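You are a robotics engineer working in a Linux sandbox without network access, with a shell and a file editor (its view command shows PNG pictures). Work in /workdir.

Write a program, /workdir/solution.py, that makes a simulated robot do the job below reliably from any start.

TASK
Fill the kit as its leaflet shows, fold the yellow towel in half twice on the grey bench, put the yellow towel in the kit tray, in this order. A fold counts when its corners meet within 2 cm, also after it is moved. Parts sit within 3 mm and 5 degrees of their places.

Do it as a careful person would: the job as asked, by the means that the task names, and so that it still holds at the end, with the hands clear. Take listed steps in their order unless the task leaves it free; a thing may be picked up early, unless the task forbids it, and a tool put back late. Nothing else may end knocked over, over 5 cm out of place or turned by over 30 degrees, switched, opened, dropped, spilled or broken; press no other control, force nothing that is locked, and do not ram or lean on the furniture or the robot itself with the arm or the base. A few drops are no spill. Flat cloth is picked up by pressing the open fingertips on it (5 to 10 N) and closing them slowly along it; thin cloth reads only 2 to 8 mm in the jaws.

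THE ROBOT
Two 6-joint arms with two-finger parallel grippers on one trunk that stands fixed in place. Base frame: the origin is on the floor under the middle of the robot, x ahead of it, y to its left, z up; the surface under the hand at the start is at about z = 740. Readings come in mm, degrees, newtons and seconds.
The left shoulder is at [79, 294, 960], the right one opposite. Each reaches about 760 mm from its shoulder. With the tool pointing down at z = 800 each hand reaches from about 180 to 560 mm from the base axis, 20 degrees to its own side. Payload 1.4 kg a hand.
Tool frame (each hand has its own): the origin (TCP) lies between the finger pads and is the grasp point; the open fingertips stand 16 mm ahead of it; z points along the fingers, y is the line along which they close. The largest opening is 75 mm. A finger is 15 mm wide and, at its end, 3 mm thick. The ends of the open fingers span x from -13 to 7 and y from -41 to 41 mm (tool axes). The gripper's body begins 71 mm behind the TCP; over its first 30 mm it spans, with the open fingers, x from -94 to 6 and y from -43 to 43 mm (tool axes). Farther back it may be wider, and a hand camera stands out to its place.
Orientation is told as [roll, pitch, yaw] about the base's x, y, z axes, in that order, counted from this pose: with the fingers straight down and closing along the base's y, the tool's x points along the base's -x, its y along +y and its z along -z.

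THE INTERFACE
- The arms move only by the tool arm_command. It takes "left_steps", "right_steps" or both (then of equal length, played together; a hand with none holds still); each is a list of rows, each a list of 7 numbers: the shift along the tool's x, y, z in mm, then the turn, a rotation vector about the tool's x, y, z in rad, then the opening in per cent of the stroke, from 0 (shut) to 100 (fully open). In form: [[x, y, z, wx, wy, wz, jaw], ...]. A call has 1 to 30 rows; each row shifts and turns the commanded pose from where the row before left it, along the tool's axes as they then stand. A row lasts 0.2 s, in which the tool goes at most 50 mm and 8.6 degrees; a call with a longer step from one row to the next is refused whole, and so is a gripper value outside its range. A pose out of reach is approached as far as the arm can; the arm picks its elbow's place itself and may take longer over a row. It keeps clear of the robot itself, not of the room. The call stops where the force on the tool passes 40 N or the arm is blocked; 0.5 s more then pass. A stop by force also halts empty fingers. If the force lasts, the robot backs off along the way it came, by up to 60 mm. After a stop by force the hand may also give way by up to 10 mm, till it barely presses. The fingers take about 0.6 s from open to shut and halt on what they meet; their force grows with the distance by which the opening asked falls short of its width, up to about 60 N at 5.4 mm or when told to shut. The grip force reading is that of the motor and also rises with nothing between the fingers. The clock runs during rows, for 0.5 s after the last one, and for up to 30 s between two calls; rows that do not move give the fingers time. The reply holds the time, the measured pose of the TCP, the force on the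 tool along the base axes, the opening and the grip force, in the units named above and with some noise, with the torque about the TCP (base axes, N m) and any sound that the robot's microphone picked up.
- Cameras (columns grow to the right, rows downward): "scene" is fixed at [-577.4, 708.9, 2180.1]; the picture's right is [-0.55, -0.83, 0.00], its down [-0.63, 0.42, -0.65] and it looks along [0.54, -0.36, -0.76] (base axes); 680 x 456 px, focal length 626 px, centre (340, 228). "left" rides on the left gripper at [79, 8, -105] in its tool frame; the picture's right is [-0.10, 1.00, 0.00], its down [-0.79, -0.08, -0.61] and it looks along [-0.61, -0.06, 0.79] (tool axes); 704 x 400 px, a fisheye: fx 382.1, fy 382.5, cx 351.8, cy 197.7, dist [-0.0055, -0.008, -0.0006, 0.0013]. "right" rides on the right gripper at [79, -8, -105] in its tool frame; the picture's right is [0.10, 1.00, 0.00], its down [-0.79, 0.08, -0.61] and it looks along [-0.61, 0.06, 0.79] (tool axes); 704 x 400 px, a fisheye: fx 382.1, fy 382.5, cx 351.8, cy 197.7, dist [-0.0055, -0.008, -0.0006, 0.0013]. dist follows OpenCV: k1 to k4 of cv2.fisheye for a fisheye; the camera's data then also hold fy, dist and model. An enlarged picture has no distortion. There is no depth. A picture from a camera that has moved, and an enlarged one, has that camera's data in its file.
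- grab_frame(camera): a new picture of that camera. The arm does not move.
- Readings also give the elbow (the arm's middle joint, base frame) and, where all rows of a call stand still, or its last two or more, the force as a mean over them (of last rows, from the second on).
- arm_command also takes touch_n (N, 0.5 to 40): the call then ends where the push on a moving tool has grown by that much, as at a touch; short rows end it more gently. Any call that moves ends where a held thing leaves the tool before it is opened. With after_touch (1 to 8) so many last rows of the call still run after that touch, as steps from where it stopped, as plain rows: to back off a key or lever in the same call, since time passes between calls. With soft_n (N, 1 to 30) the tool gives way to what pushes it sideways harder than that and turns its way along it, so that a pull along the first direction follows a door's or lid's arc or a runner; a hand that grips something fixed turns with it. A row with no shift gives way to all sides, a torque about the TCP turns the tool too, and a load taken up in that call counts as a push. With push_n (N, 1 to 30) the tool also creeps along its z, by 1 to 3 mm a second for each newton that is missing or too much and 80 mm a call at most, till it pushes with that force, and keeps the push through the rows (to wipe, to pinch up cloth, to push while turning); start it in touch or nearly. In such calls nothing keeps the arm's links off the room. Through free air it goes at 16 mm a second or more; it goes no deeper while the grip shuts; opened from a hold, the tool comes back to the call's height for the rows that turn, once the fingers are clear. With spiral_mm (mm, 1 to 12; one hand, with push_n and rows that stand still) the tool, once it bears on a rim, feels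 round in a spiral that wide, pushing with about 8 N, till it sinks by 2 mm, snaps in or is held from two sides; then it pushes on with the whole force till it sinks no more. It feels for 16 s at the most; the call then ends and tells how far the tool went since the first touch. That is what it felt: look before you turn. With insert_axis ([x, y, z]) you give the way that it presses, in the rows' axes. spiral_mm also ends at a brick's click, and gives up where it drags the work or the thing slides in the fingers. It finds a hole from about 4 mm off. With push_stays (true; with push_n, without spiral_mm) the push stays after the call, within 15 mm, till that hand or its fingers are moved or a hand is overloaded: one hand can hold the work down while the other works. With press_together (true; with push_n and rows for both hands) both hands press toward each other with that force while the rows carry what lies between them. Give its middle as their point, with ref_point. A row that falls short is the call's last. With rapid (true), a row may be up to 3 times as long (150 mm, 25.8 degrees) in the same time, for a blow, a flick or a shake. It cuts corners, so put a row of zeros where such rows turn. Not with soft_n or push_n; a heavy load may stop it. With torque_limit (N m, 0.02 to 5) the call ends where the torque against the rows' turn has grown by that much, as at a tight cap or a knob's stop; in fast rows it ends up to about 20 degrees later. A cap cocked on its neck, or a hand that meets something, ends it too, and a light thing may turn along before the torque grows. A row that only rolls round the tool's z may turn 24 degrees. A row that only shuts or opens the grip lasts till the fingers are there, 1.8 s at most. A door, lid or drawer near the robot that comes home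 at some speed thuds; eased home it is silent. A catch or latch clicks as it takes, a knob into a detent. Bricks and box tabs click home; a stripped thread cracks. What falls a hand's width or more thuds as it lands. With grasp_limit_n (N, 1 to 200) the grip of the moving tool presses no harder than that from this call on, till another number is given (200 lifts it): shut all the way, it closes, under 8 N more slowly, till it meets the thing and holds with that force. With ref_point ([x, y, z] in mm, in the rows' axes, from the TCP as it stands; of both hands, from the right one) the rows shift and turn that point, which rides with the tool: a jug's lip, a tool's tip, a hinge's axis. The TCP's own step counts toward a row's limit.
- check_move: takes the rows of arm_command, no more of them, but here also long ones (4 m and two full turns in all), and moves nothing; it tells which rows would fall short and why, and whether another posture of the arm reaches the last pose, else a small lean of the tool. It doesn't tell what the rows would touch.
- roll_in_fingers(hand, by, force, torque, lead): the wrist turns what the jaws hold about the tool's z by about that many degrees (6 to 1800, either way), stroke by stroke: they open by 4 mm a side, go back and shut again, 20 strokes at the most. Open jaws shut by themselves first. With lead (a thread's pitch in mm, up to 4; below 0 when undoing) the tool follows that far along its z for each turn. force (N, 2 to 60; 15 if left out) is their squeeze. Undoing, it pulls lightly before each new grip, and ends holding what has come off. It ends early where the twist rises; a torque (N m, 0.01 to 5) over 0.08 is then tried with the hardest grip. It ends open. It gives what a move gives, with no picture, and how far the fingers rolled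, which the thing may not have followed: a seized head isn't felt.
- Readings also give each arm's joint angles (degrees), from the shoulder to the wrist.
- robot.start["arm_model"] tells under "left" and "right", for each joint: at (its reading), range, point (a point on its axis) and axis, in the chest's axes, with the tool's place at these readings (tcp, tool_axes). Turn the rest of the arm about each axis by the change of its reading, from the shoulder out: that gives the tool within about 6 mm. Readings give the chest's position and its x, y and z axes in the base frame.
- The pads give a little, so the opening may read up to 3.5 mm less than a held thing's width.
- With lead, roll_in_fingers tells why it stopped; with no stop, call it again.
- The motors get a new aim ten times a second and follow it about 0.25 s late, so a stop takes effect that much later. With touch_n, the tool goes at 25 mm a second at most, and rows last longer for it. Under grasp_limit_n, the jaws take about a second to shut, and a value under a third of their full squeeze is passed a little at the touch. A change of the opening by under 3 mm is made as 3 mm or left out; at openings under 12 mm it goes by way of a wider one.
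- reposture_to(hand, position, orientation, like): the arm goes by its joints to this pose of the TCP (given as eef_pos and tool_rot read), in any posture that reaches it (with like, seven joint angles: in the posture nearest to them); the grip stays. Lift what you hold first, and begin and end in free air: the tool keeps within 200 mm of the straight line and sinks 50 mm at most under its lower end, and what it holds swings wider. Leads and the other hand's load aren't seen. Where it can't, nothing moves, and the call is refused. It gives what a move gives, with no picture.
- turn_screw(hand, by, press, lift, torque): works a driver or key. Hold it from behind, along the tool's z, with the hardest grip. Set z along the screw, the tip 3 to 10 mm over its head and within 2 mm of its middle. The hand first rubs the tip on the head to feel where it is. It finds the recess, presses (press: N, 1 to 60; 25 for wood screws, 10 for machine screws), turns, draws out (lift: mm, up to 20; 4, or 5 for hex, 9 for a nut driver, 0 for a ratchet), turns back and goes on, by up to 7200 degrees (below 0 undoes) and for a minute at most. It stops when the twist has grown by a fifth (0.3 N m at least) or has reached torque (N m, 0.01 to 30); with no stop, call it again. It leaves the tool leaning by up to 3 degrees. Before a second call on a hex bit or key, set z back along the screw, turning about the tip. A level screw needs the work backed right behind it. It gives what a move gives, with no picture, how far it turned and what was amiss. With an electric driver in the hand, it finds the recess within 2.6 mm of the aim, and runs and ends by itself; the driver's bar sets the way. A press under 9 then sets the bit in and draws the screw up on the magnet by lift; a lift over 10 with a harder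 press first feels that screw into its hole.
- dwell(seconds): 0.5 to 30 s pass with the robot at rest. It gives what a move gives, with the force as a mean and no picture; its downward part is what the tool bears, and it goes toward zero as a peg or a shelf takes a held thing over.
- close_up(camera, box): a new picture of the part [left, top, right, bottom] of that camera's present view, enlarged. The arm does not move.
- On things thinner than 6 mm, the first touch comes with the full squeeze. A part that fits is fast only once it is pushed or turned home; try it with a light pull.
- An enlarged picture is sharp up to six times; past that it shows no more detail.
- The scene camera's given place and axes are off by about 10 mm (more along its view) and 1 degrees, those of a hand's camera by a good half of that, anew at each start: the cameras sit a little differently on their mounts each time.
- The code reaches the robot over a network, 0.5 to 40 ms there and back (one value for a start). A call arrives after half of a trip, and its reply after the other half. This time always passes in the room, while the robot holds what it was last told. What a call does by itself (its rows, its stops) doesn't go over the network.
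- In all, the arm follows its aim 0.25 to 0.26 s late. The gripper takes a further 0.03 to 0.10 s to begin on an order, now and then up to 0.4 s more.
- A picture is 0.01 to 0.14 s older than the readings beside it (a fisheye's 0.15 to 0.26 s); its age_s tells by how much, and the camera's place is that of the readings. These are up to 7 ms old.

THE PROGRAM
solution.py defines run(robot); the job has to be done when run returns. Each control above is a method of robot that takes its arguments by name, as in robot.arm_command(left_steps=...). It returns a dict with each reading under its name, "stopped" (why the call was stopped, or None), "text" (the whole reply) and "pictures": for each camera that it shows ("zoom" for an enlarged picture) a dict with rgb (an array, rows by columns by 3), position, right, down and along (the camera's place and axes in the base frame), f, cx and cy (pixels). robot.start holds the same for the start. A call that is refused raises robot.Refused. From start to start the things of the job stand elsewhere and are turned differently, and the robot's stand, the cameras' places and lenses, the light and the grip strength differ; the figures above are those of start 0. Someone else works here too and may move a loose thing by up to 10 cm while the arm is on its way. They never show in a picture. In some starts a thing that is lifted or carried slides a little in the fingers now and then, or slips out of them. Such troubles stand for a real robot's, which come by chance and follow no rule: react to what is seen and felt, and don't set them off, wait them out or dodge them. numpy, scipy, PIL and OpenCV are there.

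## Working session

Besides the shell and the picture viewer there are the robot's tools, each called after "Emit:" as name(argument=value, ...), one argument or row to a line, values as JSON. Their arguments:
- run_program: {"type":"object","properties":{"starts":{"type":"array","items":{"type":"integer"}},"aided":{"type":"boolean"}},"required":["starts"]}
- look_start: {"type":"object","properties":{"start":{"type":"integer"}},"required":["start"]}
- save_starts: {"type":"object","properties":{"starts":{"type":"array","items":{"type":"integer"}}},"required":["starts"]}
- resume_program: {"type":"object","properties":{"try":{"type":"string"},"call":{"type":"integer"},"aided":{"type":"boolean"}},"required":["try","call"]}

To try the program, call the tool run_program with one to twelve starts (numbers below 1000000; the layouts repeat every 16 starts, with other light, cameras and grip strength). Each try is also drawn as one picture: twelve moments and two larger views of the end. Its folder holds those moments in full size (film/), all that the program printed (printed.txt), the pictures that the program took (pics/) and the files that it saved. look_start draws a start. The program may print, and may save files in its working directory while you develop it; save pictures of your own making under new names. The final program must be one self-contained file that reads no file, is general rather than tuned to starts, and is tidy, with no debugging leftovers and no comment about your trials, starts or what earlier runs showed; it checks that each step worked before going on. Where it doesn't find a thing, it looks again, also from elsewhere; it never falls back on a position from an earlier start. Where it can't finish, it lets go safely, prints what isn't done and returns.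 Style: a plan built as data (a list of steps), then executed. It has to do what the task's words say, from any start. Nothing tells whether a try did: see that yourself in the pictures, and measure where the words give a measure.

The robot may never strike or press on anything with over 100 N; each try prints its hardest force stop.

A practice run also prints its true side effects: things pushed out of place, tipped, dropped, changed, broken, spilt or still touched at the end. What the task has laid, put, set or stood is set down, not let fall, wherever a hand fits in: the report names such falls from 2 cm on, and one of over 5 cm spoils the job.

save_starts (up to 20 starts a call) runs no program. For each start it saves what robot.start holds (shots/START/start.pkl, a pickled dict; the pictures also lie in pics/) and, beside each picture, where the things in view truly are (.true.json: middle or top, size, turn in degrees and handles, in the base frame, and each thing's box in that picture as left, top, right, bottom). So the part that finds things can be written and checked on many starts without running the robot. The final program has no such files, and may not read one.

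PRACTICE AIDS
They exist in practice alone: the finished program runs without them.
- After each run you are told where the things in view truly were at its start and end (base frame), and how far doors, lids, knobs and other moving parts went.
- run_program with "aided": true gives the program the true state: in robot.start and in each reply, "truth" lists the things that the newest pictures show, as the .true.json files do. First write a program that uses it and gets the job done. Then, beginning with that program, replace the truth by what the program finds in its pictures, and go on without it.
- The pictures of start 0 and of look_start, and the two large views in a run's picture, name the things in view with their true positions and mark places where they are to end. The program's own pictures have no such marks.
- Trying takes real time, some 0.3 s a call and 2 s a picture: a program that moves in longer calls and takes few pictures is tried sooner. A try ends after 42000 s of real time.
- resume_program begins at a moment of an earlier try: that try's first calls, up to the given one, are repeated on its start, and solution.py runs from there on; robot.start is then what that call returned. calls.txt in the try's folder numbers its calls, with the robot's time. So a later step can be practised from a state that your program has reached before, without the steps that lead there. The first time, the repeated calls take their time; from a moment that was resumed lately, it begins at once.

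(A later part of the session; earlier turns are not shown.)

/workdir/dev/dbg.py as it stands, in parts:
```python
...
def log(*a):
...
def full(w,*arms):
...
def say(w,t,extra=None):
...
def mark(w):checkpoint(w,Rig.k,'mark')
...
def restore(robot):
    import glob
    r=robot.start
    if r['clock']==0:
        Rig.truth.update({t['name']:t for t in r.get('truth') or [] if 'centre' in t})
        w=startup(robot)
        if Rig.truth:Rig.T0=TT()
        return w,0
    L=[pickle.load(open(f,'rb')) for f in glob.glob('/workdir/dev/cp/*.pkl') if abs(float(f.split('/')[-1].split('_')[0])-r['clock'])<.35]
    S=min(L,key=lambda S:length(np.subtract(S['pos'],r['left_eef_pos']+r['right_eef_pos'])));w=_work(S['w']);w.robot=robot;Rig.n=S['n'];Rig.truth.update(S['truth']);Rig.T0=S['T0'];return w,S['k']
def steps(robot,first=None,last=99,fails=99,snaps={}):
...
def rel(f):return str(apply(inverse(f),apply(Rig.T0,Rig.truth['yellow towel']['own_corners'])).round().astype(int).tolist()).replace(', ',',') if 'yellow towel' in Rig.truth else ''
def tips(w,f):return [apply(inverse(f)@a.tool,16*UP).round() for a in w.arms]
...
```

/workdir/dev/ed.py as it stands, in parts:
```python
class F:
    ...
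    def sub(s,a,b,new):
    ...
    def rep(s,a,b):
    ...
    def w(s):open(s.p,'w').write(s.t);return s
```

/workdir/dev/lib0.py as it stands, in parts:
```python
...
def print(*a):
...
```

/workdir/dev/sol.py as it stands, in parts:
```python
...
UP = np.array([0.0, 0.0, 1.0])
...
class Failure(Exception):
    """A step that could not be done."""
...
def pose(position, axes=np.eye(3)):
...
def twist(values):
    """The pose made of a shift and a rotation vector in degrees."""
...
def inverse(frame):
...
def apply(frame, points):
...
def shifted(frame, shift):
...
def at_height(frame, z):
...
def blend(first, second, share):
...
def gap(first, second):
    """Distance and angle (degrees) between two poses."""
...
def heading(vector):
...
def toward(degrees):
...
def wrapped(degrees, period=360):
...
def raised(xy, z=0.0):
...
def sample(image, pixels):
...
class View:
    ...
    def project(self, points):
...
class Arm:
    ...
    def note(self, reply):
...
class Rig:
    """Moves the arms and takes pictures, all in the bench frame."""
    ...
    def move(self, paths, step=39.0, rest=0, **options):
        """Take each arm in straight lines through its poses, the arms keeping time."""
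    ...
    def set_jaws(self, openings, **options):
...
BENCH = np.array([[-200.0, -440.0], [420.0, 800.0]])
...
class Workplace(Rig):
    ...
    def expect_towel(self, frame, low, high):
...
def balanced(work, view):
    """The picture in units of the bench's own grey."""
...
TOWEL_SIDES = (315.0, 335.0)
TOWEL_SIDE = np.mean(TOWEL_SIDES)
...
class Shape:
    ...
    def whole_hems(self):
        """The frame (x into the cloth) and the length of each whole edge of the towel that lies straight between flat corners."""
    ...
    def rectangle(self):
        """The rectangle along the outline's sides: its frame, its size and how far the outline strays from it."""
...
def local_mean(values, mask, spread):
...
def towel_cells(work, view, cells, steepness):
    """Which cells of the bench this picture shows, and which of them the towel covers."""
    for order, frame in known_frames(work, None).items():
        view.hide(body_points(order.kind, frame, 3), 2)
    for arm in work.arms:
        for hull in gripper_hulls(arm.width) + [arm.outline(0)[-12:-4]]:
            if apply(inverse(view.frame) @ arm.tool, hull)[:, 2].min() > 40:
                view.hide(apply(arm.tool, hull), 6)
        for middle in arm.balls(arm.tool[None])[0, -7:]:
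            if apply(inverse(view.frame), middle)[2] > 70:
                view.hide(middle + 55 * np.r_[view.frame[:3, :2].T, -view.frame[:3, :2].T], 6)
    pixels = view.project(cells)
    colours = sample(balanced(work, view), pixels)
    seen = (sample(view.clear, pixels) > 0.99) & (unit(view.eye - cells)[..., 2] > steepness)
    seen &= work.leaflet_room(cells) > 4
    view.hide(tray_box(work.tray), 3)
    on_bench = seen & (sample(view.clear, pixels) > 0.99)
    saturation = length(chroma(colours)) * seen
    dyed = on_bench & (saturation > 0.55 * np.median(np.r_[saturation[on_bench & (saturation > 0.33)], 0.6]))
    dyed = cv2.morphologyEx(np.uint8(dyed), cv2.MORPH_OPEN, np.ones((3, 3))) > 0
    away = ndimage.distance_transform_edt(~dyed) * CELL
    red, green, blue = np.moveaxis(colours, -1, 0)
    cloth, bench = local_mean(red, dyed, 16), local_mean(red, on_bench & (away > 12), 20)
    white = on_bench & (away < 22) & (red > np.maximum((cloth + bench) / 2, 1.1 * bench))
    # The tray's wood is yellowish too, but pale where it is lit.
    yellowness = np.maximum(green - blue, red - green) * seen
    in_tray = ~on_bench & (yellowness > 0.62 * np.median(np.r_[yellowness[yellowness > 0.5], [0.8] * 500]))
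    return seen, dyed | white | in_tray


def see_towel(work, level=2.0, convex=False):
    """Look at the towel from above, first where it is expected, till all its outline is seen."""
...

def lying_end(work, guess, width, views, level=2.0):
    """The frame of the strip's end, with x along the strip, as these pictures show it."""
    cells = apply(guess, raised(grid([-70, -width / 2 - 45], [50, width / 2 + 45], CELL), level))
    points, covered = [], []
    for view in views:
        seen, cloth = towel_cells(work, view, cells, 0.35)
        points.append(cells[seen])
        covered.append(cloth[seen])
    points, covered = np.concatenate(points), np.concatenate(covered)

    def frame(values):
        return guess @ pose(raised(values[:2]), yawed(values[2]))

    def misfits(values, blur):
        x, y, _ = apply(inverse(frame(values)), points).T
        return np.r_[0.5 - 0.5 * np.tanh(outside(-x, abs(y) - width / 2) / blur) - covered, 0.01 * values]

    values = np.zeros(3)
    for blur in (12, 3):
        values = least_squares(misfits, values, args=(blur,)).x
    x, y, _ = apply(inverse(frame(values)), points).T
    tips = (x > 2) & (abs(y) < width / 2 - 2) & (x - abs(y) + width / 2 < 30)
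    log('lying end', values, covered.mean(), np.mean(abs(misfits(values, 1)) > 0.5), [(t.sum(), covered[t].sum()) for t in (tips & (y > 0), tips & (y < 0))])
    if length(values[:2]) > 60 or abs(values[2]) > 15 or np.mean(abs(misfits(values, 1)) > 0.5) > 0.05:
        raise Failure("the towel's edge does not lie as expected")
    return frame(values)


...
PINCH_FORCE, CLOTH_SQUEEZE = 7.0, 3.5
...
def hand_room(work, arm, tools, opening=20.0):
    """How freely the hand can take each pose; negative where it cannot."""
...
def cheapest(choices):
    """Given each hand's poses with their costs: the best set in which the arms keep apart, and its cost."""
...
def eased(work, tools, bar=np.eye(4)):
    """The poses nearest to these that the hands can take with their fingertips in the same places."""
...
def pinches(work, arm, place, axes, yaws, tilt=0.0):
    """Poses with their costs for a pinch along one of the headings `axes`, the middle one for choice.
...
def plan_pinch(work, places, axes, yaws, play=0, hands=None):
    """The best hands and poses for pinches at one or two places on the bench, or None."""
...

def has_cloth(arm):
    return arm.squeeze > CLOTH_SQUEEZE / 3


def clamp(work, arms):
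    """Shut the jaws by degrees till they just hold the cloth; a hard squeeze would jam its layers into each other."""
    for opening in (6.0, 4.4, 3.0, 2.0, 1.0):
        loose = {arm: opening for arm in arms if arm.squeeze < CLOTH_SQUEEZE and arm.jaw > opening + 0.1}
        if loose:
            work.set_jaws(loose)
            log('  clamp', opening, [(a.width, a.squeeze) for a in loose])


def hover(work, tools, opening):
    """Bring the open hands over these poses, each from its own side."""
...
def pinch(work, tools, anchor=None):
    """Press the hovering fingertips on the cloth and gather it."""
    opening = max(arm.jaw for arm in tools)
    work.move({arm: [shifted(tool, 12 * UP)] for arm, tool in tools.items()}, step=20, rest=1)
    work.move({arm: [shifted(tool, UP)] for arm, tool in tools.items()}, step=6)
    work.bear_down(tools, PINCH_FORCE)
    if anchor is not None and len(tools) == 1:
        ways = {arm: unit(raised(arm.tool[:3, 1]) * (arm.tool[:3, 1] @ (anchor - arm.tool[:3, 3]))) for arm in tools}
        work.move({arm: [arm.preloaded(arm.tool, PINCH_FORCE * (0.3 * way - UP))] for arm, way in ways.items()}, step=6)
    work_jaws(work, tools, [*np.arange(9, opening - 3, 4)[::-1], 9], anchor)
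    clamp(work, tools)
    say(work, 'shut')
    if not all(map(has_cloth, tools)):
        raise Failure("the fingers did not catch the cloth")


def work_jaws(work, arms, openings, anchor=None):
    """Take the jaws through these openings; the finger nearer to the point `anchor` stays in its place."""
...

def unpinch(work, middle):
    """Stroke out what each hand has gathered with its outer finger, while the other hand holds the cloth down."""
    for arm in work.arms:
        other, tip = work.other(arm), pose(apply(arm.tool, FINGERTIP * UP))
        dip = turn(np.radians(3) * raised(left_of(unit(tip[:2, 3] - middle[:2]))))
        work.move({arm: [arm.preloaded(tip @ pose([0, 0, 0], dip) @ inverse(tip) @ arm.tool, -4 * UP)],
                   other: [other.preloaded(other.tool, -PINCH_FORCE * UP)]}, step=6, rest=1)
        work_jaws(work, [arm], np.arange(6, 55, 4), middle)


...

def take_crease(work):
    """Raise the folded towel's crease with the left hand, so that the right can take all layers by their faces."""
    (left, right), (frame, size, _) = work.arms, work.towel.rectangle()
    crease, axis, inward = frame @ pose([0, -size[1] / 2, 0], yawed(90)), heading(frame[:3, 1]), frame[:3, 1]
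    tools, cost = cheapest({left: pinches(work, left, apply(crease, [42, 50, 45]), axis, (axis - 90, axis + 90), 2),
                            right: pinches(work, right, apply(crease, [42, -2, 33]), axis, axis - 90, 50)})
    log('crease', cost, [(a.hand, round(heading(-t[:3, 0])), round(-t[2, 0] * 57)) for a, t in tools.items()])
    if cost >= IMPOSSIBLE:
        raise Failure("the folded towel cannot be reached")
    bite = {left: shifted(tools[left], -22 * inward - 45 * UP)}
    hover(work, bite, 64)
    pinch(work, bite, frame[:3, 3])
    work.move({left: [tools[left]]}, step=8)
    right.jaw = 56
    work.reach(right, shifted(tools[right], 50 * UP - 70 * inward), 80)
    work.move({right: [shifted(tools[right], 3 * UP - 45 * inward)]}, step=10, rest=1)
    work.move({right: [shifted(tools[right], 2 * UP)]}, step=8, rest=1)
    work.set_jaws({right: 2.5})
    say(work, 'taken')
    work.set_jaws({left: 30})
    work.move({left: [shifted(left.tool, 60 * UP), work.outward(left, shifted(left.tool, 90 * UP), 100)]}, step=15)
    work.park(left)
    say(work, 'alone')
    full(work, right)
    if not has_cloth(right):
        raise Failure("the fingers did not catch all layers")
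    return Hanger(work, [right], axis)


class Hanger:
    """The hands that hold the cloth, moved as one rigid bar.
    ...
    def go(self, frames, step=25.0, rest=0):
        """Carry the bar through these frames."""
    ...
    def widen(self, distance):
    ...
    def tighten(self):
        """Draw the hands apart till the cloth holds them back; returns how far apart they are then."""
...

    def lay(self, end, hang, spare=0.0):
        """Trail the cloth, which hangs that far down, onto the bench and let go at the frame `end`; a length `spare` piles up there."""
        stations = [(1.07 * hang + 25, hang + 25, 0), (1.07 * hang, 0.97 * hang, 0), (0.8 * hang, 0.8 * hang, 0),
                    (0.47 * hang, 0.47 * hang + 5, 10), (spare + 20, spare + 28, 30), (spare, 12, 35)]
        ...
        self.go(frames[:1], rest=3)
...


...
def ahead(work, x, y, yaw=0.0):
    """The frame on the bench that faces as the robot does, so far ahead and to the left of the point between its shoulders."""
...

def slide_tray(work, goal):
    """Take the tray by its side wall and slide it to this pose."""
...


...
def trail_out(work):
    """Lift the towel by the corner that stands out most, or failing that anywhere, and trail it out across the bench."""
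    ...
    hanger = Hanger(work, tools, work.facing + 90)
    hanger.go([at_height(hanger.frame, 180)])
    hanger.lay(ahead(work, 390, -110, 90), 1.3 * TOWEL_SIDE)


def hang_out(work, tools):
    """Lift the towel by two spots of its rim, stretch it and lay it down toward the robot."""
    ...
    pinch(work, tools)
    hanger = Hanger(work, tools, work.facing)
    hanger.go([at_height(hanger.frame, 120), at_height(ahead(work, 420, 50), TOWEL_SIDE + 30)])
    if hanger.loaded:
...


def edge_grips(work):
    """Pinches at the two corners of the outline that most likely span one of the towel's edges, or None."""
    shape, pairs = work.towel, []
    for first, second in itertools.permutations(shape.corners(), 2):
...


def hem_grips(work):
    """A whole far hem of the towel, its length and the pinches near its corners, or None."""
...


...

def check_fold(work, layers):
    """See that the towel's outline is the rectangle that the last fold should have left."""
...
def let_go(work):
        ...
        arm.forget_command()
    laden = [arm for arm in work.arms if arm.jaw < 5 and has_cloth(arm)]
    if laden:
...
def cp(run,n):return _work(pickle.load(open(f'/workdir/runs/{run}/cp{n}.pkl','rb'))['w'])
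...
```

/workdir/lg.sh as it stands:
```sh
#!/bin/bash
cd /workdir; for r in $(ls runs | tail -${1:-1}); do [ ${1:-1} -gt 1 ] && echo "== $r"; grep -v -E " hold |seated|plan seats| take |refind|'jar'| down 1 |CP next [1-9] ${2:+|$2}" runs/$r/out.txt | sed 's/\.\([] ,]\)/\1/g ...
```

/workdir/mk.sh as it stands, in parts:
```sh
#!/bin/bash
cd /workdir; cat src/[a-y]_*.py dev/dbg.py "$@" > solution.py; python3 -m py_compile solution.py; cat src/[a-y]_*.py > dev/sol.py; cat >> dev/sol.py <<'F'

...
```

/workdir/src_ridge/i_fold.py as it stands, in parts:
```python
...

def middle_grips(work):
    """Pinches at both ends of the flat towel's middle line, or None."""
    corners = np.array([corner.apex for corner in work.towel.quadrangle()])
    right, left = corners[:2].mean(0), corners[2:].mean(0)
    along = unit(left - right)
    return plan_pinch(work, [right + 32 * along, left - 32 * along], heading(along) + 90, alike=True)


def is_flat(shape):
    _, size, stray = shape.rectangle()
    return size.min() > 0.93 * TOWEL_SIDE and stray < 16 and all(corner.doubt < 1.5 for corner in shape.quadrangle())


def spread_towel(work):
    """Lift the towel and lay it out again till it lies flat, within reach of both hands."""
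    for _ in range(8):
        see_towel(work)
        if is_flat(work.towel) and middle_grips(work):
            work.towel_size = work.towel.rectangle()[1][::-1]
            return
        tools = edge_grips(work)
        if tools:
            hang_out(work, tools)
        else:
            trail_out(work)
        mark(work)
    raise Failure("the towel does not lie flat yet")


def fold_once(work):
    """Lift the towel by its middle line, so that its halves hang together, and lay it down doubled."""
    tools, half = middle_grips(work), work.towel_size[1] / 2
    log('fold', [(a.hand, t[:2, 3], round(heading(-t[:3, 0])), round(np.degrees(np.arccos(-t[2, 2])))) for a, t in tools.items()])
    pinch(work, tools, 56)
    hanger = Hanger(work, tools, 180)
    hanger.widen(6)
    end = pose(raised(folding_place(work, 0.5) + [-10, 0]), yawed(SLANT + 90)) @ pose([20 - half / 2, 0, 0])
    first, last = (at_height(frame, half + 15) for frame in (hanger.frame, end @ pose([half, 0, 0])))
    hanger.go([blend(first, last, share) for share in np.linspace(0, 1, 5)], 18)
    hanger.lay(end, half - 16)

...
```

View /workdir/dev/v.png

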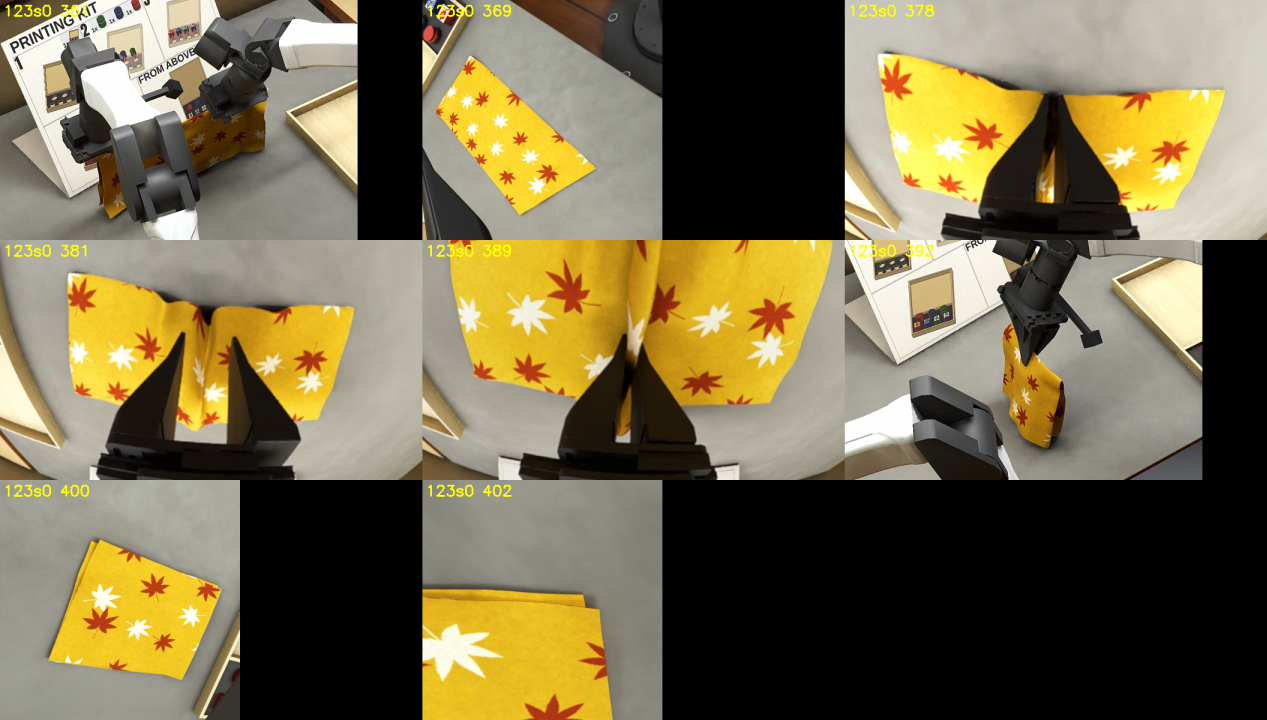

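```bash
cd /workdir/dev && cat > /tmp/e.py <<'EOF'
from ed import F
g=F('g')
g.sub('    cloth, bench = local_mean(red, dyed, 16)','    # The tray', '''    white = np.zeros_like(dyed)
    for channel, brightest in zip((green, blue), picture.max((0, 1))[1:]):
        bench = local_mean(channel, on_bench & (away > 12), 20)
        white |= on_bench & (away < 22) & (channel > np.clip((bench + brightest) / 2, 1.06 * bench, 1.22 * bench))
''')
g.rep('''    pixels = view.project(cells)
    colours = sample(balanced(work, view), pixels)''','''    pixels, picture = view.project(cells), balanced(work, view)
    colours = sample(picture, pixels)''')
g.sub('\n\ndef lying_end',None,'')
h=F('h')
h.sub('def unpinch','def take_crease','')
h.rep('''def has_cloth(arm):
    return arm.squeeze > CLOTH_SQUEEZE / 3''','''def holds(arm):
    return arm.squeeze > CLOTH_SQUEEZE / 3 and arm.width > 1''')
h.rep('has_cloth','holds')
h.rep("work.set_jaws({right: 2.5})","work_jaws(work, [right], [30, 15, 11])\n    clamp(work, [right])")
h.rep("(6.0, 4.4, 3.0, 2.0, 1.0)","(8.0, 6.0, 4.4, 3.0, 2.0, 1.0)")
h.rep("arm.jaw > opening + 0.1}","arm.jaw > opening + 0.1 * opening}")
h.rep("            log('  clamp', opening, [(a.width, a.squeeze) for a in loose])\n","")
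h.rep("[*np.arange(9, opening - 3, 4)[::-1], 9]","[*np.arange(8.5, opening - 3, 4)[::-1], 8.5]")
h.sub('    def lay(self','\n\ndef pat','''    def lay(self, end, stations, step):
        """Trail the cloth onto the bench and let go at the frame `end`; a station is a distance from it, a height and a tilt."""
        frames = [end @ twist([x, 0, z, 0, -tilt, 0]) for x, z, tilt in [*stations, (0, 9, 40), (-35, 35, 40), (-35, 105, 10)]]
        self.go(frames[:1], 22, 4)
        say(self.work, 'hung')
        self.go(frames[1:-2], step, 1)
        say(self.work, 'laid')
        self.work.expect_towel(end, [-50, -180], [stations[0][1] + 20, 180])
        self.work.set_jaws({arm: 18 for arm in self.hands})
        self.go(frames[-2:-1], 12)
        self.widen(90)
        self.go(frames[-1:])

    def lay_out(self, end, hang, spare=0.0):
        """Lay out cloth that hangs that far down; a length `spare` of it piles up at the end."""
        stations = [(1.07 * hang + 25, hang + 25, 0), (1.07 * hang, 0.97 * hang, 0), (0.8 * hang, 0.8 * hang, 0),
                    (0.47 * hang, 0.47 * hang + 5, 10), (spare + 20, spare + 28, 30)]
        self.lay(end, np.subtract(stations, [spare, 0, 0]), 25)

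    def double(self, end, half):
        """Lift cloth that is held by its middle line, so that its halves hang together, and draw it down flat."""
        self.go([at_height(self.frame, z) for z in (60, half)], 15)
        clamp(self.work, self.hands)
        hang = half - 28
        self.lay(end, [(hang + 90, hang + 14, 0), (hang + 30, hang - 6, 5), (hang - 15, hang - 30, 10),
                       (0.55 * hang + 15, 0.5 * hang, 20), (45, 26, 35)], 15)
''')
i=F('i')
i.rep('''    hanger.go([at_height(hanger.frame, 180)])
    hanger.lay(ahead(work, 390, -110, 90), 1.3 * TOWEL_SIDE)''','''    hanger.go([at_height(blend(hanger.frame, ahead(work, 420, 200, 90), 0.4), 180)])
    clamp(work, tools)
    hanger.lay_out(ahead(work, 390, -110, 90), 1.3 * TOWEL_SIDE)''')
i.sub('    hanger = Hanger(work, tools, work.facing)\n','\n\ndef edge_grips','''    hanger, (near, far) = Hanger(work, tools, work.facing), free_stretch(work)
    hanger.go([at_height(blend(hanger.frame, ahead(work, 420, 50), share), share * (TOWEL_SIDE + 30)) for share in (0.35, 1)])
    clamp(work, tools)
    if hanger.loaded:
        hanger.tighten()
    hanger.lay_out(ahead(work, near, 50), TOWEL_SIDE - 25, TOWEL_SIDE + 20 - (far - near))
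''')
i.rep('''def slide_tray(''','''def free_stretch(work):
    """From how far ahead to how far ahead the hands can lay cloth on the bench."""
    edge, leaflet = apply(inverse(ahead(work, 0, 0)), [raised(BENCH[0]), work.leaflet[0][:3, 3]])[:, 0]
    return max(edge + 50, 255), min(leaflet, 550)


def slide_tray(''')
i.sub('def hem_grips','def check_fold','''def middle_grips(work):
    """Pinches on the towel's middle line, as told from a whole hem, with the line's frame and the towel's size; or None."""
    for hem, span in sorted(work.towel.whole_hems(), key=lambda found: found[0][:2, 0] @ toward(work.facing)):
        x, y, _ = apply(inverse(hem), raised(work.towel.points)).T
        sides = [y[(x > 15) & (x < 165) & (y * side > 60)] for side in (1, -1)]
        if x.max() < TOWEL_SIDE - 95 or max(map(np.ptp, sides)) > 22:
            log('hem', round(span), 'refused', x.max(), list(map(np.ptp, sides)))
            continue
        across = max(span, np.median(sides[0]) - np.median(sides[1]))
        width, depth = TOWEL_SIDES if across < TOWEL_SIDE - 2 else TOWEL_SIDES[::-1]
        line, axis = hem @ pose([depth / 2, 0, 0]), heading(hem[:3, 0])
        places = apply(line, [[0, side * (width / 2 - 45), 0] for side in (-1, 1)])
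        tools = plan_pinch(work, places, [axis] * 2, [(axis - 90, axis + 90)] * 2)
        log('hem', round(span), round(across), round(axis), x.max().round(), np.round(list(map(np.ptp, sides))), tools is not None, rel(hem))
        if tools and abs(wrapped(axis - work.facing, 180)) < 50:
            return tools, width, depth
    return None


def spread_towel(work):
    """Lift the towel and lay it out again till it lies open; where that brings no gain, start afresh from a corner."""
    for count in range(10):
        see_towel(work)
        if middle_grips(work):
            return
        tools = edge_grips(work) if count % 5 or (count == 0 and work.towel.share > 0.58) else None
        if tools:
            hang_out(work, tools)
        else:
            trail_out(work)
        mark(work)
    raise Failure("the towel does not lie open yet")


def fold_once(work):
    """Lift the towel by its middle line with both hands and lay it down doubled, the crease toward the robot."""
    tools, width, depth = middle_grips(work)
    hover(work, tools, 50)
    pinch(work, tools)
    work.towel_size = np.array([depth / 2, width])
    hanger = Hanger(work, work.arms, work.facing)
    hanger.widen(4)
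    hanger.double(ahead(work, 310, 50), depth / 2 + 3)


def fold_again(work):
    """Lift the doubled towel by its middle and lay it down doubled again, the crease toward the tray.

    A pinch on top catches only the upper layer, so a first pinch at the crease raises a ridge through both.
    """
    arm, (frame, (width, depth), _) = work.right, work.towel.rectangle()
    yaw = heading(frame[:3, 0])
    crease, middle = (plan_pinch(work, [apply(frame, [x, 0, 0])], [yaw + 90], [yaw], hands=[arm]) for x in (7 - width / 2, 0))
    if not (crease and middle):
        raise Failure("the doubled towel cannot be reached")
    hover(work, crease, 70)
    pinch(work, crease)
    full(work, arm)
    work.set_jaws({arm: 30})
    work.move({arm: [arm.tool, shifted(arm.tool, 50 * UP)]}, step=12)
    arm.jaw = 44
    work.move({arm: [shifted(middle[arm], 50 * UP)]}, rest=1)
    pinch(work, middle)
    log(tips(work, frame)[1], rel(frame))
    full(work, arm)
    work.towel_size = np.array([width, depth / 2])
    Hanger(work, [arm], yaw + 90).double(ahead(work, 365, -110, 90), depth / 2 - 2)


''')
j=F('j')
j.rep("if arm.jaw < 5 and has_cloth(arm)","if holds(arm)")
d=F('dev/dbg.py')
d.rep("w.robot=robot;Rig.n=S['n']","w.robot=robot;[a.note(r) for a in w.arms];Rig.n=S['n']")
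EOF
python3 /tmp/e.py && cd .. && cat >> mk.sh <<'EOF'
echo "def rel(*a):return ''" >> dev/sol.py
EOF
./go.sh 'fails=1,last=15' && grep -n "JAW_SPARE\b" src/*.py | head -3; grep -n "BAY_MIDDLE\|TRAY_FLOOR *[,=]" src/b_tray.py; grep -n "def drawn_back" -A5 src/f_kit.py
```

```text
Traceback (most recent call last):
  File "/tmp/e.py", line 1, in <module>
    from ed import F
ModuleNotFoundError: No module named 'ed'
bash: ./go.sh: No such file or directory
grep: src/b_tray.py: No such file or directory
grep: src/f_kit.py: No such file or directory
```

Emit:
resume_program(
  try="092_start0",
  call=346,
  aided=true,
)

```text
start 0: the program ran to its end; ended at 894 s after 57 calls; force stops 0; side effects: none; picture: runs/124_start0/film.png
truly, at the start (base frame, mm): red plum stamp middle [372.0, -189.0, 760.0], turned 6.0 degrees; blue wave stamp middle [398.0, -303.0, 760.0], turned 167.0 degrees; green pine stamp middle [606.0, -168.0, 760.0], turned 37.0 degrees; purple iris stamp middle [316.0, -292.0, 760.0], turned 147.0 degrees; red ink jar middle [464.0, -340.0, 760.0], turned 137.0 degrees; blue ink jar middle [444.0, -231.0, 760.0], turned 59.0 degrees; green ink jar middle [509.0, -223.0, 760.0], turned 87.0 degrees; yellow towel middle [476.0, 320.0, 761.0], its own corners [[503.0, 335.0, 741.0], [512.0, 238.0, 748.0], [498.0, 262.0, 789.0], [377.0, 364.0, 741.0]], 28% lying open; grey bench top [585.0, 180.0, 740.0], turned 90.0 degrees; kit tray top [499.0, -5.0, 745.0], turned 90.0 degrees; kit tray middle [445.0, -5.0, 753.0], turned -90.0 degrees
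truly, at the end (base frame, mm): red plum stamp middle [316.0, -224.0, 765.0], turned -91.0 degrees; blue wave stamp middle [315.0, -276.0, 765.0], turned -91.0 degrees; green pine stamp middle [314.0, -328.0, 765.0], turned -91.0 degrees; purple iris stamp middle [312.0, -380.0, 765.0], turned -91.0 degrees; red ink jar middle [367.0, -239.0, 765.0], turned -121.0 degrees; blue ink jar middle [366.0, -303.0, 765.0], turned 56.0 degrees; green ink jar middle [363.0, -367.0, 765.0], turned 115.0 degrees; yellow towel middle [420.0, 48.0, 753.0], its own corners [[494.0, 84.0, 742.0], [491.0, 79.0, 741.0], [494.0, -6.0, 741.0], [494.0, -4.0, 743.0]], 17% lying open; grey bench top [585.0, 180.0, 740.0], turned 90.0 degrees; kit tray top [504.0, -306.0, 745.0], turned 89.0 degrees; kit leaflet middle [786.0, 47.0, 873.0], turned -83.0 degrees; kit tray middle [450.0, -305.0, 753.0], turned -91.0 degrees
```

```bash
cd /workdir && ./lg.sh
```

```text
355:  clamp 6.0 [6.1, 0.0, 4.9, 0.1]
356:  clamp 4.4 [4.1, 0.1, 4.1, 0.5]
357:  clamp 3.0 [2.6, 2.8, 3.7, 0.1]
358:  clamp 2.0 [2.6, 2.4, 2.5, 3.8]
359:  clamp 1.0 [2.3, 10.9]
359: shut 2.3/10.9N z1 2.5/3.8N z1 [[111,234,3],[-158,234,9],[-164,-98,1],[108,-97,6]]
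359: 325.99 [[157, -122, 1], [159, 121, 1]] [[21,-163,3],[290,-162,9],[295,170,1],[23,168,6]]
361: hung 2.3/11.2N z147 2.5/3.8N z148 [[171,217,12],[134,215,10],[134,-112,7],[148,-108,9]]
363: laid 2.3/10.6N z7 2.5/3.9N z11 [[63,214,7],[63,214,1],[59,-121,1],[62,-116,8]]
366: CP next 13 mid1 t 800.2 112
369: shape 0.5 [-13 47] 0 [158 337] 7 [3, 5, 3, 3] [[63,214,7],[63,214,1],[59,-121,1],[62,-116,7]]
378: STOP stopped in row 1 right hand: the held thing left the tool; the commanded pose is now the measured one
378:  clamp 6.0 [7.4, 8.1]
378: shut 16.3/0.0N z201 7.4/8.1N z3 [[40,206,6],[39,207,1],[28,-114,1],[30,-110,8]]
378: [[-248, 527, 201], [-75, 3, 3]] [[53,159,6],[52,160,1],[41,-161,1],[43,-157,8]]
387: STOP stopped in row 5 right hand: the held thing left the tool; the commanded pose is now the measured one
388: shut 16.3/0.1N z201 14.6/8.6N z2 [[41,190,5],[38,199,1],[35,-104,1],[37,-100,8]]
388: [[-248, 527, 201], [-3, -1, 2]] [[54,143,5],[51,152,1],[48,-151,1],[50,-147,8]]
390: STOP stopped in row 14 right hand: the held thing left the tool; the commanded pose is now the measured one
392: hung 16.3/0.1N z201 10.4/0.0N z153 [[49,89,2],[46,84,1],[49,-1,1],[49,1,3]]
394: laid 16.3/0.0N z201 10.4/0.0N z7 [[49,89,2],[46,84,1],[49,-1,1],[49,1,3]]
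400: shape 0.15 [-29 54] -4 [161 100] 10 [13, 6, 8, 2] [[49,89,2],[46,84,1],[49,-1,1],[49,1,3]]
403: real time 278
```

```bash
cd /workdir/dev && PYTHONPATH=. python3 /tmp/e.py && cat > /tmp/e2.py <<'EOF'
from ed import F
h=F('h')
h.sub('def clamp','def hover','')
h.rep('''    work_jaws(work, tools, [*np.arange(8.5, opening - 3, 4)[::-1], 8.5], anchor)
    clamp(work, tools)
''','''    work_jaws(work, tools, [*np.arange(12, opening - 3, 4)[::-1], *CLAMPING], anchor)
''')
h.rep('''work_jaws(work, [right], [30, 15, 11])
    clamp(work, [right])''','work_jaws(work, [right], [40, 25, 15, *CLAMPING])')
h.rep("        clamp(self.work, self.hands)\n","")
h.rep("PINCH_FORCE, CLOTH_SQUEEZE = 7.0, 3.5","""PINCH_FORCE, CLOTH_SQUEEZE = 7.0, 9.0
# The last openings of a pinch; they are taken by degrees, since a thin thing is first met with the full squeeze.
CLAMPING = np.repeat([8.0, 4.8, 1.6], [2, 3, 4])""")
h.rep("arm.squeeze > CLOTH_SQUEEZE / 3","arm.squeeze > 1.2")
F('i').rep("    clamp(work, tools)\n","")
EOF
PYTHONPATH=. python3 /tmp/e2.py && cd .. && cat >> mk.sh <<'EOF'
echo "def rel(*a):return ''" >> dev/sol.py
EOF
cat > /workdir/ed <<'EOF'
#!/bin/bash
cd /workdir/dev; (echo "from ed import F"; cat) | python3 -
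EOF
chmod +x /workdir/ed; cd /workdir; ./go.sh 'fails=1,last=15' && grep -n "JAW_SPARE\b" src/*.py | head -3; grep -n "BAY_MIDDLE\|TRAY_FLOOR *[,=]" src/b_tray.py; grep -n "def drawn_back" -A5 src/f_kit.py
```

```text
src/f_kit.py:6:JAW_SPARE = 18.0
src/f_kit.py:234:            arm.jaw = width + JAW_SPARE
src/f_kit.py:255:        work.set_jaws({arm: 2 * HALF_WIDTH[order.kind] + JAW_SPARE})
6:TRAY_RIM, TRAY_FLOOR, TRAY_WALL = 26.0, 5.0, 6.0
9:BAY_MIDDLE = np.array([54.0, 0.0, TRAY_FLOOR])
52:        for z, other in ((FOAM_TOP, TRAY_FLOOR), (TRAY_FLOOR, FOAM_TOP)):
118:def drawn_back(tool, share=1.0):
119-    """The pose from which the hand goes in for this grip."""
120-    return shifted(tool @ pose([0, 0, -24 * share]), 18 * share * UP)
121-
122-
123-def aim(work, order, tool):
```

Emit:
resume_program(
  try="124_start0",
  call=366,
  aided=true,
)

```text
start 0: the program ran to its end; ended at 824 s after 9 calls; force stops 0; side effects: none; picture: runs/125_start0/film.png
truly, at the start (base frame, mm): red plum stamp middle [372.0, -189.0, 760.0], turned 6.0 degrees; blue wave stamp middle [398.0, -303.0, 760.0], turned 167.0 degrees; green pine stamp middle [606.0, -168.0, 760.0], turned 37.0 degrees; purple iris stamp middle [316.0, -292.0, 760.0], turned 147.0 degrees; red ink jar middle [464.0, -340.0, 760.0], turned 137.0 degrees; blue ink jar middle [444.0, -231.0, 760.0], turned 59.0 degrees; green ink jar middle [509.0, -223.0, 760.0], turned 87.0 degrees; yellow towel middle [476.0, 320.0, 761.0], its own corners [[503.0, 335.0, 741.0], [512.0, 238.0, 748.0], [498.0, 262.0, 789.0], [377.0, 364.0, 741.0]], 28% lying open; grey bench top [585.0, 180.0, 740.0], turned 90.0 degrees; kit tray top [499.0, -5.0, 745.0], turned 90.0 degrees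; kit tray middle [445.0, -5.0, 753.0], turned -90.0 degrees
truly, at the end (base frame, mm): red plum stamp middle [316.0, -224.0, 765.0], turned -91.0 degrees; blue wave stamp middle [315.0, -276.0, 765.0], turned -91.0 degrees; green pine stamp middle [314.0, -328.0, 765.0], turned -91.0 degrees; purple iris stamp middle [312.0, -380.0, 765.0], turned -91.0 degrees; red ink jar middle [367.0, -239.0, 765.0], turned -121.0 degrees; blue ink jar middle [366.0, -303.0, 765.0], turned 56.0 degrees; green ink jar middle [363.0, -367.0, 765.0], turned 115.0 degrees; yellow towel middle [433.0, 43.0, 742.0], its own corners [[508.0, 209.0, 747.0], [508.0, 209.0, 741.0], [504.0, -126.0, 741.0], [507.0, -121.0, 747.0]], 51% lying open; grey bench top [585.0, 180.0, 740.0], turned 90.0 degrees; kit tray top [504.0, -306.0, 745.0], turned 89.0 degrees; kit tray middle [450.0, -305.0, 753.0], turned -91.0 degrees
```

```bash
cd /workdir && ./lg.sh
```

```text
373: shut 16.3/0.0N z203 1.9/0.0N z0 [[63,214,7],[63,214,1],[59,-121,1],[62,-116,7]]
373: FAIL fold the towel again the fingers did not catch the cloth
375: CP next 12 fold_again t 824.5 135
375: real time 135
```

Emit:
resume_program(
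  try="092_start0",
  call=346,
  aided=true,
)

```text
start 0: the program ran to its end; ended at 900 s after 52 calls; force stops 0; side effects: none; picture: runs/126_start0/film.png
truly, at the start (base frame, mm): red plum stamp middle [372.0, -189.0, 760.0], turned 6.0 degrees; blue wave stamp middle [398.0, -303.0, 760.0], turned 167.0 degrees; green pine stamp middle [606.0, -168.0, 760.0], turned 37.0 degrees; purple iris stamp middle [316.0, -292.0, 760.0], turned 147.0 degrees; red ink jar middle [464.0, -340.0, 760.0], turned 137.0 degrees; blue ink jar middle [444.0, -231.0, 760.0], turned 59.0 degrees; green ink jar middle [509.0, -223.0, 760.0], turned 87.0 degrees; yellow towel middle [476.0, 320.0, 761.0], its own corners [[503.0, 335.0, 741.0], [512.0, 238.0, 748.0], [498.0, 262.0, 789.0], [377.0, 364.0, 741.0]], 28% lying open; grey bench top [585.0, 180.0, 740.0], turned 90.0 degrees; kit tray top [499.0, -5.0, 745.0], turned 90.0 degrees; kit tray middle [445.0, -5.0, 753.0], turned -90.0 degrees
truly, at the end (base frame, mm): red plum stamp middle [316.0, -224.0, 765.0], turned -91.0 degrees; blue wave stamp middle [315.0, -276.0, 765.0], turned -91.0 degrees; green pine stamp middle [314.0, -328.0, 765.0], turned -91.0 degrees; purple iris stamp middle [312.0, -380.0, 765.0], turned -91.0 degrees; red ink jar middle [367.0, -239.0, 765.0], turned -121.0 degrees; blue ink jar middle [366.0, -303.0, 765.0], turned 56.0 degrees; green ink jar middle [363.0, -367.0, 765.0], turned 115.0 degrees; yellow towel middle [418.0, -48.0, 746.0], its own corners [[483.0, 44.0, 747.0], [478.0, 48.0, 741.0], [466.0, 46.0, 741.0], [467.0, 29.0, 741.0]], 26% lying open; grey bench top [585.0, 180.0, 740.0], turned 90.0 degrees; kit tray top [504.0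, -306.0, 745.0], turned 89.0 degrees; kit leaflet middle [786.0, 47.0, 873.0], turned -83.0 degrees; kit tray middle [450.0, -305.0, 753.0], turned -91.0 degrees
```

```bash
cd /workdir && ./lg.sh
```

```text
346: hem 326 332 180 318.0 [5 2] True [[1,-162,6],[317,-161,10],[316,171,1],[-1,168,3]]
354: STOP stopped in row 13 left hand: the held thing left the tool; the commanded pose is now the measured one
355: shut 2.0/56.1N z1 2.0/51.9N z1 [[109,233,6],[-160,233,11],[-162,-100,1],[108,-97,6]]
357: hung 2.0/55.5N z142 2.0/52.0N z142 [[167,214,7],[131,213,5],[144,-116,1],[161,-100,3]]
358: laid 1.9/55.8N z5 2.0/52.1N z7 [[61,215,8],[61,215,1],[56,-120,1],[60,-115,8]]
362: CP next 12 fold_once t 800.4 111
365: shape 0.5 [-18 46] 0 [157 337] 5 [4, 5, 2, 2] [[60,215,8],[61,215,1],[56,-120,1],[60,-115,7]]
367: CP next 13 check_fold t 812.7 120
374: shut 17.9/0.0N z206 15.1/5.8N z1 [[38,209,8],[38,209,1],[32,-116,1],[33,-111,7]]
382: shut 17.9/0.0N z206 12.5/7.8N z2 [[34,196,7],[34,197,1],[34,-105,1],[35,-100,7]]
382: [-4 -0 2] [[51,150,7],[51,151,1],[52,-151,1],[53,-146,7]]
385: hung 17.9/0.0N z206 4.6/12.7N z151 [45,109,1] [[-23,-15,0],[-25,-15,0],[-30,-16,0]] SPREAD 34
386: laid 17.9/0.1N z206 4.6/13.1N z11 [33,52,1] [[-12,-2,0],[-11,-19,0],[5,-4,7]] SPREAD 23
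390: CP next 14 fold_again t 880.4 246
394: shape 0.25 [-28 -44] 7 [156 170] 6 [10, 4, 3, 4] [33,53,1] [[-12,-2,0],[-11,-19,0],[5,-4,6]] SPREAD 23
398: CP next 15 check_fold t 900.0 259
398: real time 259
```

```bash
cd /workdir/dev && python3 vt.py 126 snap,close,slant 3 0.6; cd ..; ls runs/126_start0 runs/126_start0/film; sed -n '354,356p' runs/126_start0/calls.txt | cut -c1-400
```

```text
runs/126_start0:
calls.txt
cp362.pkl
cp367.pkl
cp390.pkl
cp398.pkl
film
film.png
out.txt
pics
printed.txt
solution.py
views.pkl

runs/126_start0/film:
00_741s.png
01_741s.png
02_781s.png
03_781s.png
04_781s.png
05_824s.png
06_824s.png
07_868s.png
08_868s.png
09_868s.png
10_900s.png
11_900s.png
354 781.1 s arm_command
355 783.0 s arm_command
356 786.2 s arm_command
```

View /workdir/dev/v.png

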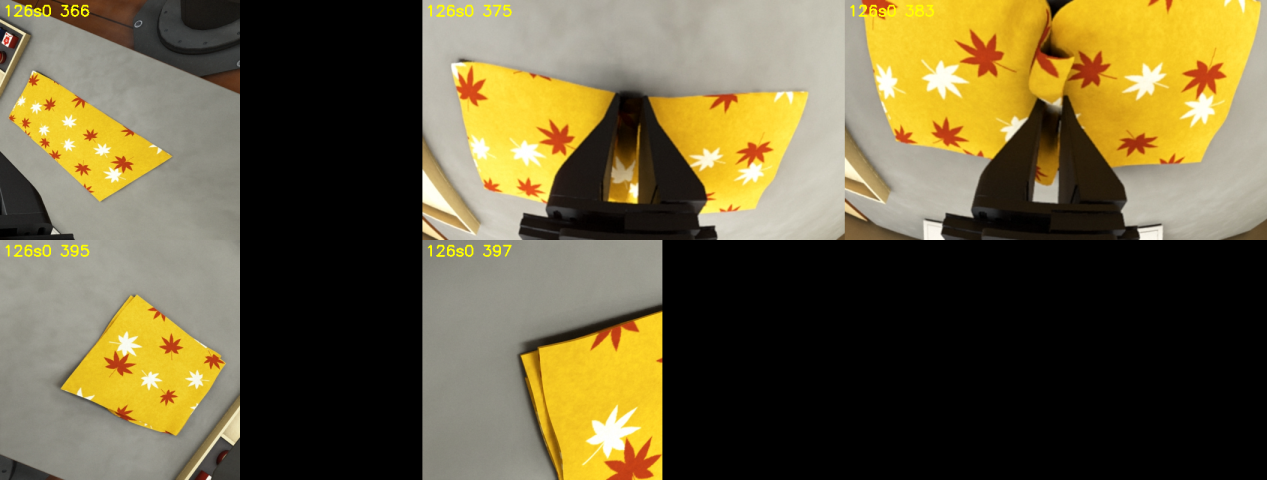

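```bash
cd /workdir/dev && cat > q1.py <<'EOF'
from sol import *
import sol
sol.log=lambda *a:0
w=cp('126_start0',367)
print(free_stretch(w), apply(inverse(ahead(w,0,0)),[w.tray[:3,3],w.leaflet[0][:3,3],[-200,0,0]]), np.degrees(w.left.limits), np.degrees(w.right.limits))
def ec(tools,bar):
    t=eased(w,tools,bar);return round(max(gap(t[a],tools[a])[1]+100*(hand_room(w,a,t[a][None])[0]<=0) for a in t))
line=ahead(w,380,50)
T=plan_pinch(w,apply(line,[[0,-122,0],[0,122,0]]),[0,0],[(-90,90)]*2)
H={a:inverse(line)@t for a,t in T.items()}
d=lambda T:[(a.hand[0],round(heading(-t[:3,0])),round(-np.degrees(np.arcsin(t[2,0])))) for a,t in T.items()]
print(d(T))
for A in (45,60,75,90,-45,-60,-75):
  for cx,cy in itertools.product((340,380),(0,60,120)):
    c=ahead(w,cx,cy,A);end=c@pose([-55,0,0])
    cs=[ec({a:f@h for a,h in H.items()},f) for f in [end@twist([x,0,z,0,-t,0]) for x,z,t in ((200,149,0),(89,67,20),(0,9,40))]]
    P=apply(c,[[-68,0,0],[62,0,0]]);arms=(w.right,w.left) if A>0 else w.arms
    t,cost=cheapest({a:pinches(w,a,p,A+90,(A,A+180)) for a,p in zip(arms,P)})
    print(A,cx,cy,cs,round(cost),d(t))
EOF
python3 q1.py
```

```text
(255, 550) [[ 393.1 -302.1    0. ]
 [ 639.6   38.7    0. ]
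 [ 186.7   -3.4    0. ]] [[-148.  -178.   -11.8  -74.2  -88.  -118. ]
 [ 173.    28.   161.2  101.8   88.   118. ]] [[-173.  -178.   -11.8  -74.2  -88.  -118. ]
 [ 148.    28.   161.2  101.8   88.   118. ]]
[('r', 90, 6), ('l', -90, 0)]
45 340 0 [32, 0, 24] 59 [('r', 45, 24), ('l', 45, -21)]
45 340 60 [40, 0, 24] 58 [('r', 45, 24), ('l', 45, -21)]
45 340 120 [48, 0, 24] 57 [('r', 45, 24), ('l', 45, -21)]
45 380 0 [40, 0, 0] 63 [('r', 45, 42), ('l', 45, -6)]
45 380 60 [48, 0, 0] 57 [('r', 45, 30), ('l', 45, -15)]
45 380 120 [56, 0, 0] 56 [('r', 45, 27), ('l', 45, -18)]
60 340 0 [33, 8, 34] 65 [('r', 60, 21), ('l', 60, -24)]
60 340 60 [40, 0, 24] 62 [('r', 60, 24), ('l', 60, -21)]
60 340 120 [49, 0, 24] 60 [('r', 60, 24), ('l', 60, -21)]
60 380 0 [41, 33, 16] 66 [('r', 60, 21), ('l', 60, -24)]
60 380 60 [48, 32, 8] 63 [('r', 60, 21), ('l', 60, -24)]
60 380 120 [57, 8, 16] 60 [('r', 60, 21), ('l', 60, -24)]
75 340 0 [57, 49, 40] 69 [('r', 75, 18), ('l', 75, -24)]
75 340 60 [49, 41, 40] 66 [('r', 75, 21), ('l', 75, -21)]
75 340 120 [57, 33, 24] 65 [('r', 75, 21), ('l', 75, -21)]
75 380 0 [57, 49, 48] 69 [('r', 75, 15), ('l', 75, -27)]
75 380 60 [64, 56, 40] 66 [('r', 75, 18), ('l', 75, -24)]
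75 380 120 [64, 33, 24] 64 [('r', 75, 21), ('l', 75, -21)]
90 340 0 [72, 64, 56] 72 [('r', 90, 15), ('l', -90, 33)]
90 340 60 [64, 64, 56] 70 [('r', 90, 15), ('l', 90, -24)]
90 340 120 [72, 49, 40] 69 [('r', 90, 12), ('l', 90, -30)]
90 380 0 [72, 64, 48] 71 [('r', 90, 12), ('l', 90, -24)]
90 380 60 [72, 64, 56] 70 [('r', 90, 12), ('l', 90, -27)]
90 380 120 [73, 64, 48] 67 [('r', 90, 15), ('l', 90, -24)]
-45 340 0 [32, 0, 40] 60 [('l', -45, 27), ('r', -45, -18)]
-45 340 60 [24, 16, 40] 63 [('l', -45, 27), ('r', -45, -18)]
-45 340 120 [18, 11, 49] 1184 [('l', -45, 24), ('r', -45, -21)]
-45 380 0 [40, 0, 16] 64 [('l', -45, 39), ('r', -45, -9)]
-45 380 60 [32, 32, 24] 86 [('l', -45, 45), ('r', 135, 0)]
-45 380 120 [25, 33, 49] 1184 [('l', -45, 24), ('r', -45, -21)]
-60 340 0 [33, 11, 41] 67 [('l', -60, 24), ('r', -60, -21)]
-60 340 60 [25, 41, 41] 70 [('l', -60, 21), ('r', -60, -24)]
-60 340 120 [57, 49, 66] 70 [('l', -60, 21), ('r', -60, -21)]
-60 380 0 [41, 33, 32] 67 [('l', -60, 21), ('r', -60, -24)]
-60 380 60 [41, 41, 40] 70 [('l', -60, 18), ('r', -60, -27)]
-60 380 120 [57, 49, 40] 1182 [('l', -60, 15), ('r', 120, 33)]
-75 340 0 [57, 56, 41] 71 [('l', -75, 21), ('r', -75, -21)]
-75 340 60 [64, 64, 49] 72 [('l', -75, 33), ('r', 105, 15)]
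-75 340 120 [72, 64, 57] 70 [('l', 105, -24), ('r', 105, 12)]
-75 380 0 [57, 56, 40] 71 [('l', -75, 21), ('r', -75, -21)]
-75 380 60 [64, 64, 48] 73 [('l', -75, 15), ('r', -75, -24)]
-75 380 120 [72, 64, 49] 73 [('l', -75, 9), ('r', -75, -30)]
```

```bash
cd /workdir/dev && sed -i 's/for A in (45,60,75,90,-45,-60,-75)/for A in (0,20,30,40)/; s/product((340,380),(0,60,120))/product((340,370),(0,60,120))/; s/\[\[-68,0,0\],\[62,0,0\]\]/[[-65,0,0],[52,0,0]]/' q1.py && python3 q1.py | tail -24
```

```text
0 340 0 [16, 0, 24] 70 [('l', 0, 27), ('r', 0, 18)]
0 340 60 [16, 0, 24] 78 [('l', 0, 30), ('r', 0, 18)]
0 340 120 [24, 0, 16] 1128 [('l', 0, 33), ('r', 0, 27)]
0 370 0 [24, 0, 16] 76 [('l', 0, 27), ('r', 0, 15)]
0 370 60 [24, 0, 16] 92 [('l', 0, 36), ('r', 0, 21)]
0 370 120 [32, 0, 8] 1131 [('l', 0, 45), ('r', 0, 33)]
20 340 0 [24, 0, 0] 78 [('r', 20, 27), ('l', 20, 12)]
20 340 60 [24, 0, 0] 77 [('r', 20, 24), ('l', 20, 12)]
20 340 120 [32, 0, 16] 69 [('r', 20, 33), ('l', 20, -15)]
20 370 0 [24, 0, 0] 77 [('r', 20, 27), ('l', 20, 12)]
20 370 60 [32, 0, 0] 76 [('r', 20, 45), ('l', 20, -3)]
20 370 120 [40, 0, 8] 65 [('r', 20, 42), ('l', 20, -9)]
30 340 0 [24, 0, 16] 66 [('r', 30, 39), ('l', 30, -12)]
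30 340 60 [32, 0, 24] 65 [('r', 30, 33), ('l', 30, -18)]
30 340 120 [40, 0, 24] 61 [('r', 30, 27), ('l', 30, -21)]
30 370 0 [32, 0, 0] 76 [('r', 30, 27), ('l', 30, 12)]
30 370 60 [40, 0, 0] 65 [('r', 30, 42), ('l', 30, -9)]
30 370 120 [48, 0, 0] 64 [('r', 30, 39), ('l', 30, -12)]
40 340 0 [32, 0, 24] 61 [('r', 40, 27), ('l', 40, -21)]
40 340 60 [32, 0, 24] 61 [('r', 40, 27), ('l', 40, -21)]
40 340 120 [40, 0, 24] 61 [('r', 40, 27), ('l', 40, -21)]
40 370 0 [32, 0, 8] 64 [('r', 40, 42), ('l', 40, -9)]
40 370 60 [40, 0, 8] 64 [('r', 40, 33), ('l', 40, -18)]
40 370 120 [48, 0, 8] 60 [('r', 40, 27), ('l', 40, -21)]
```

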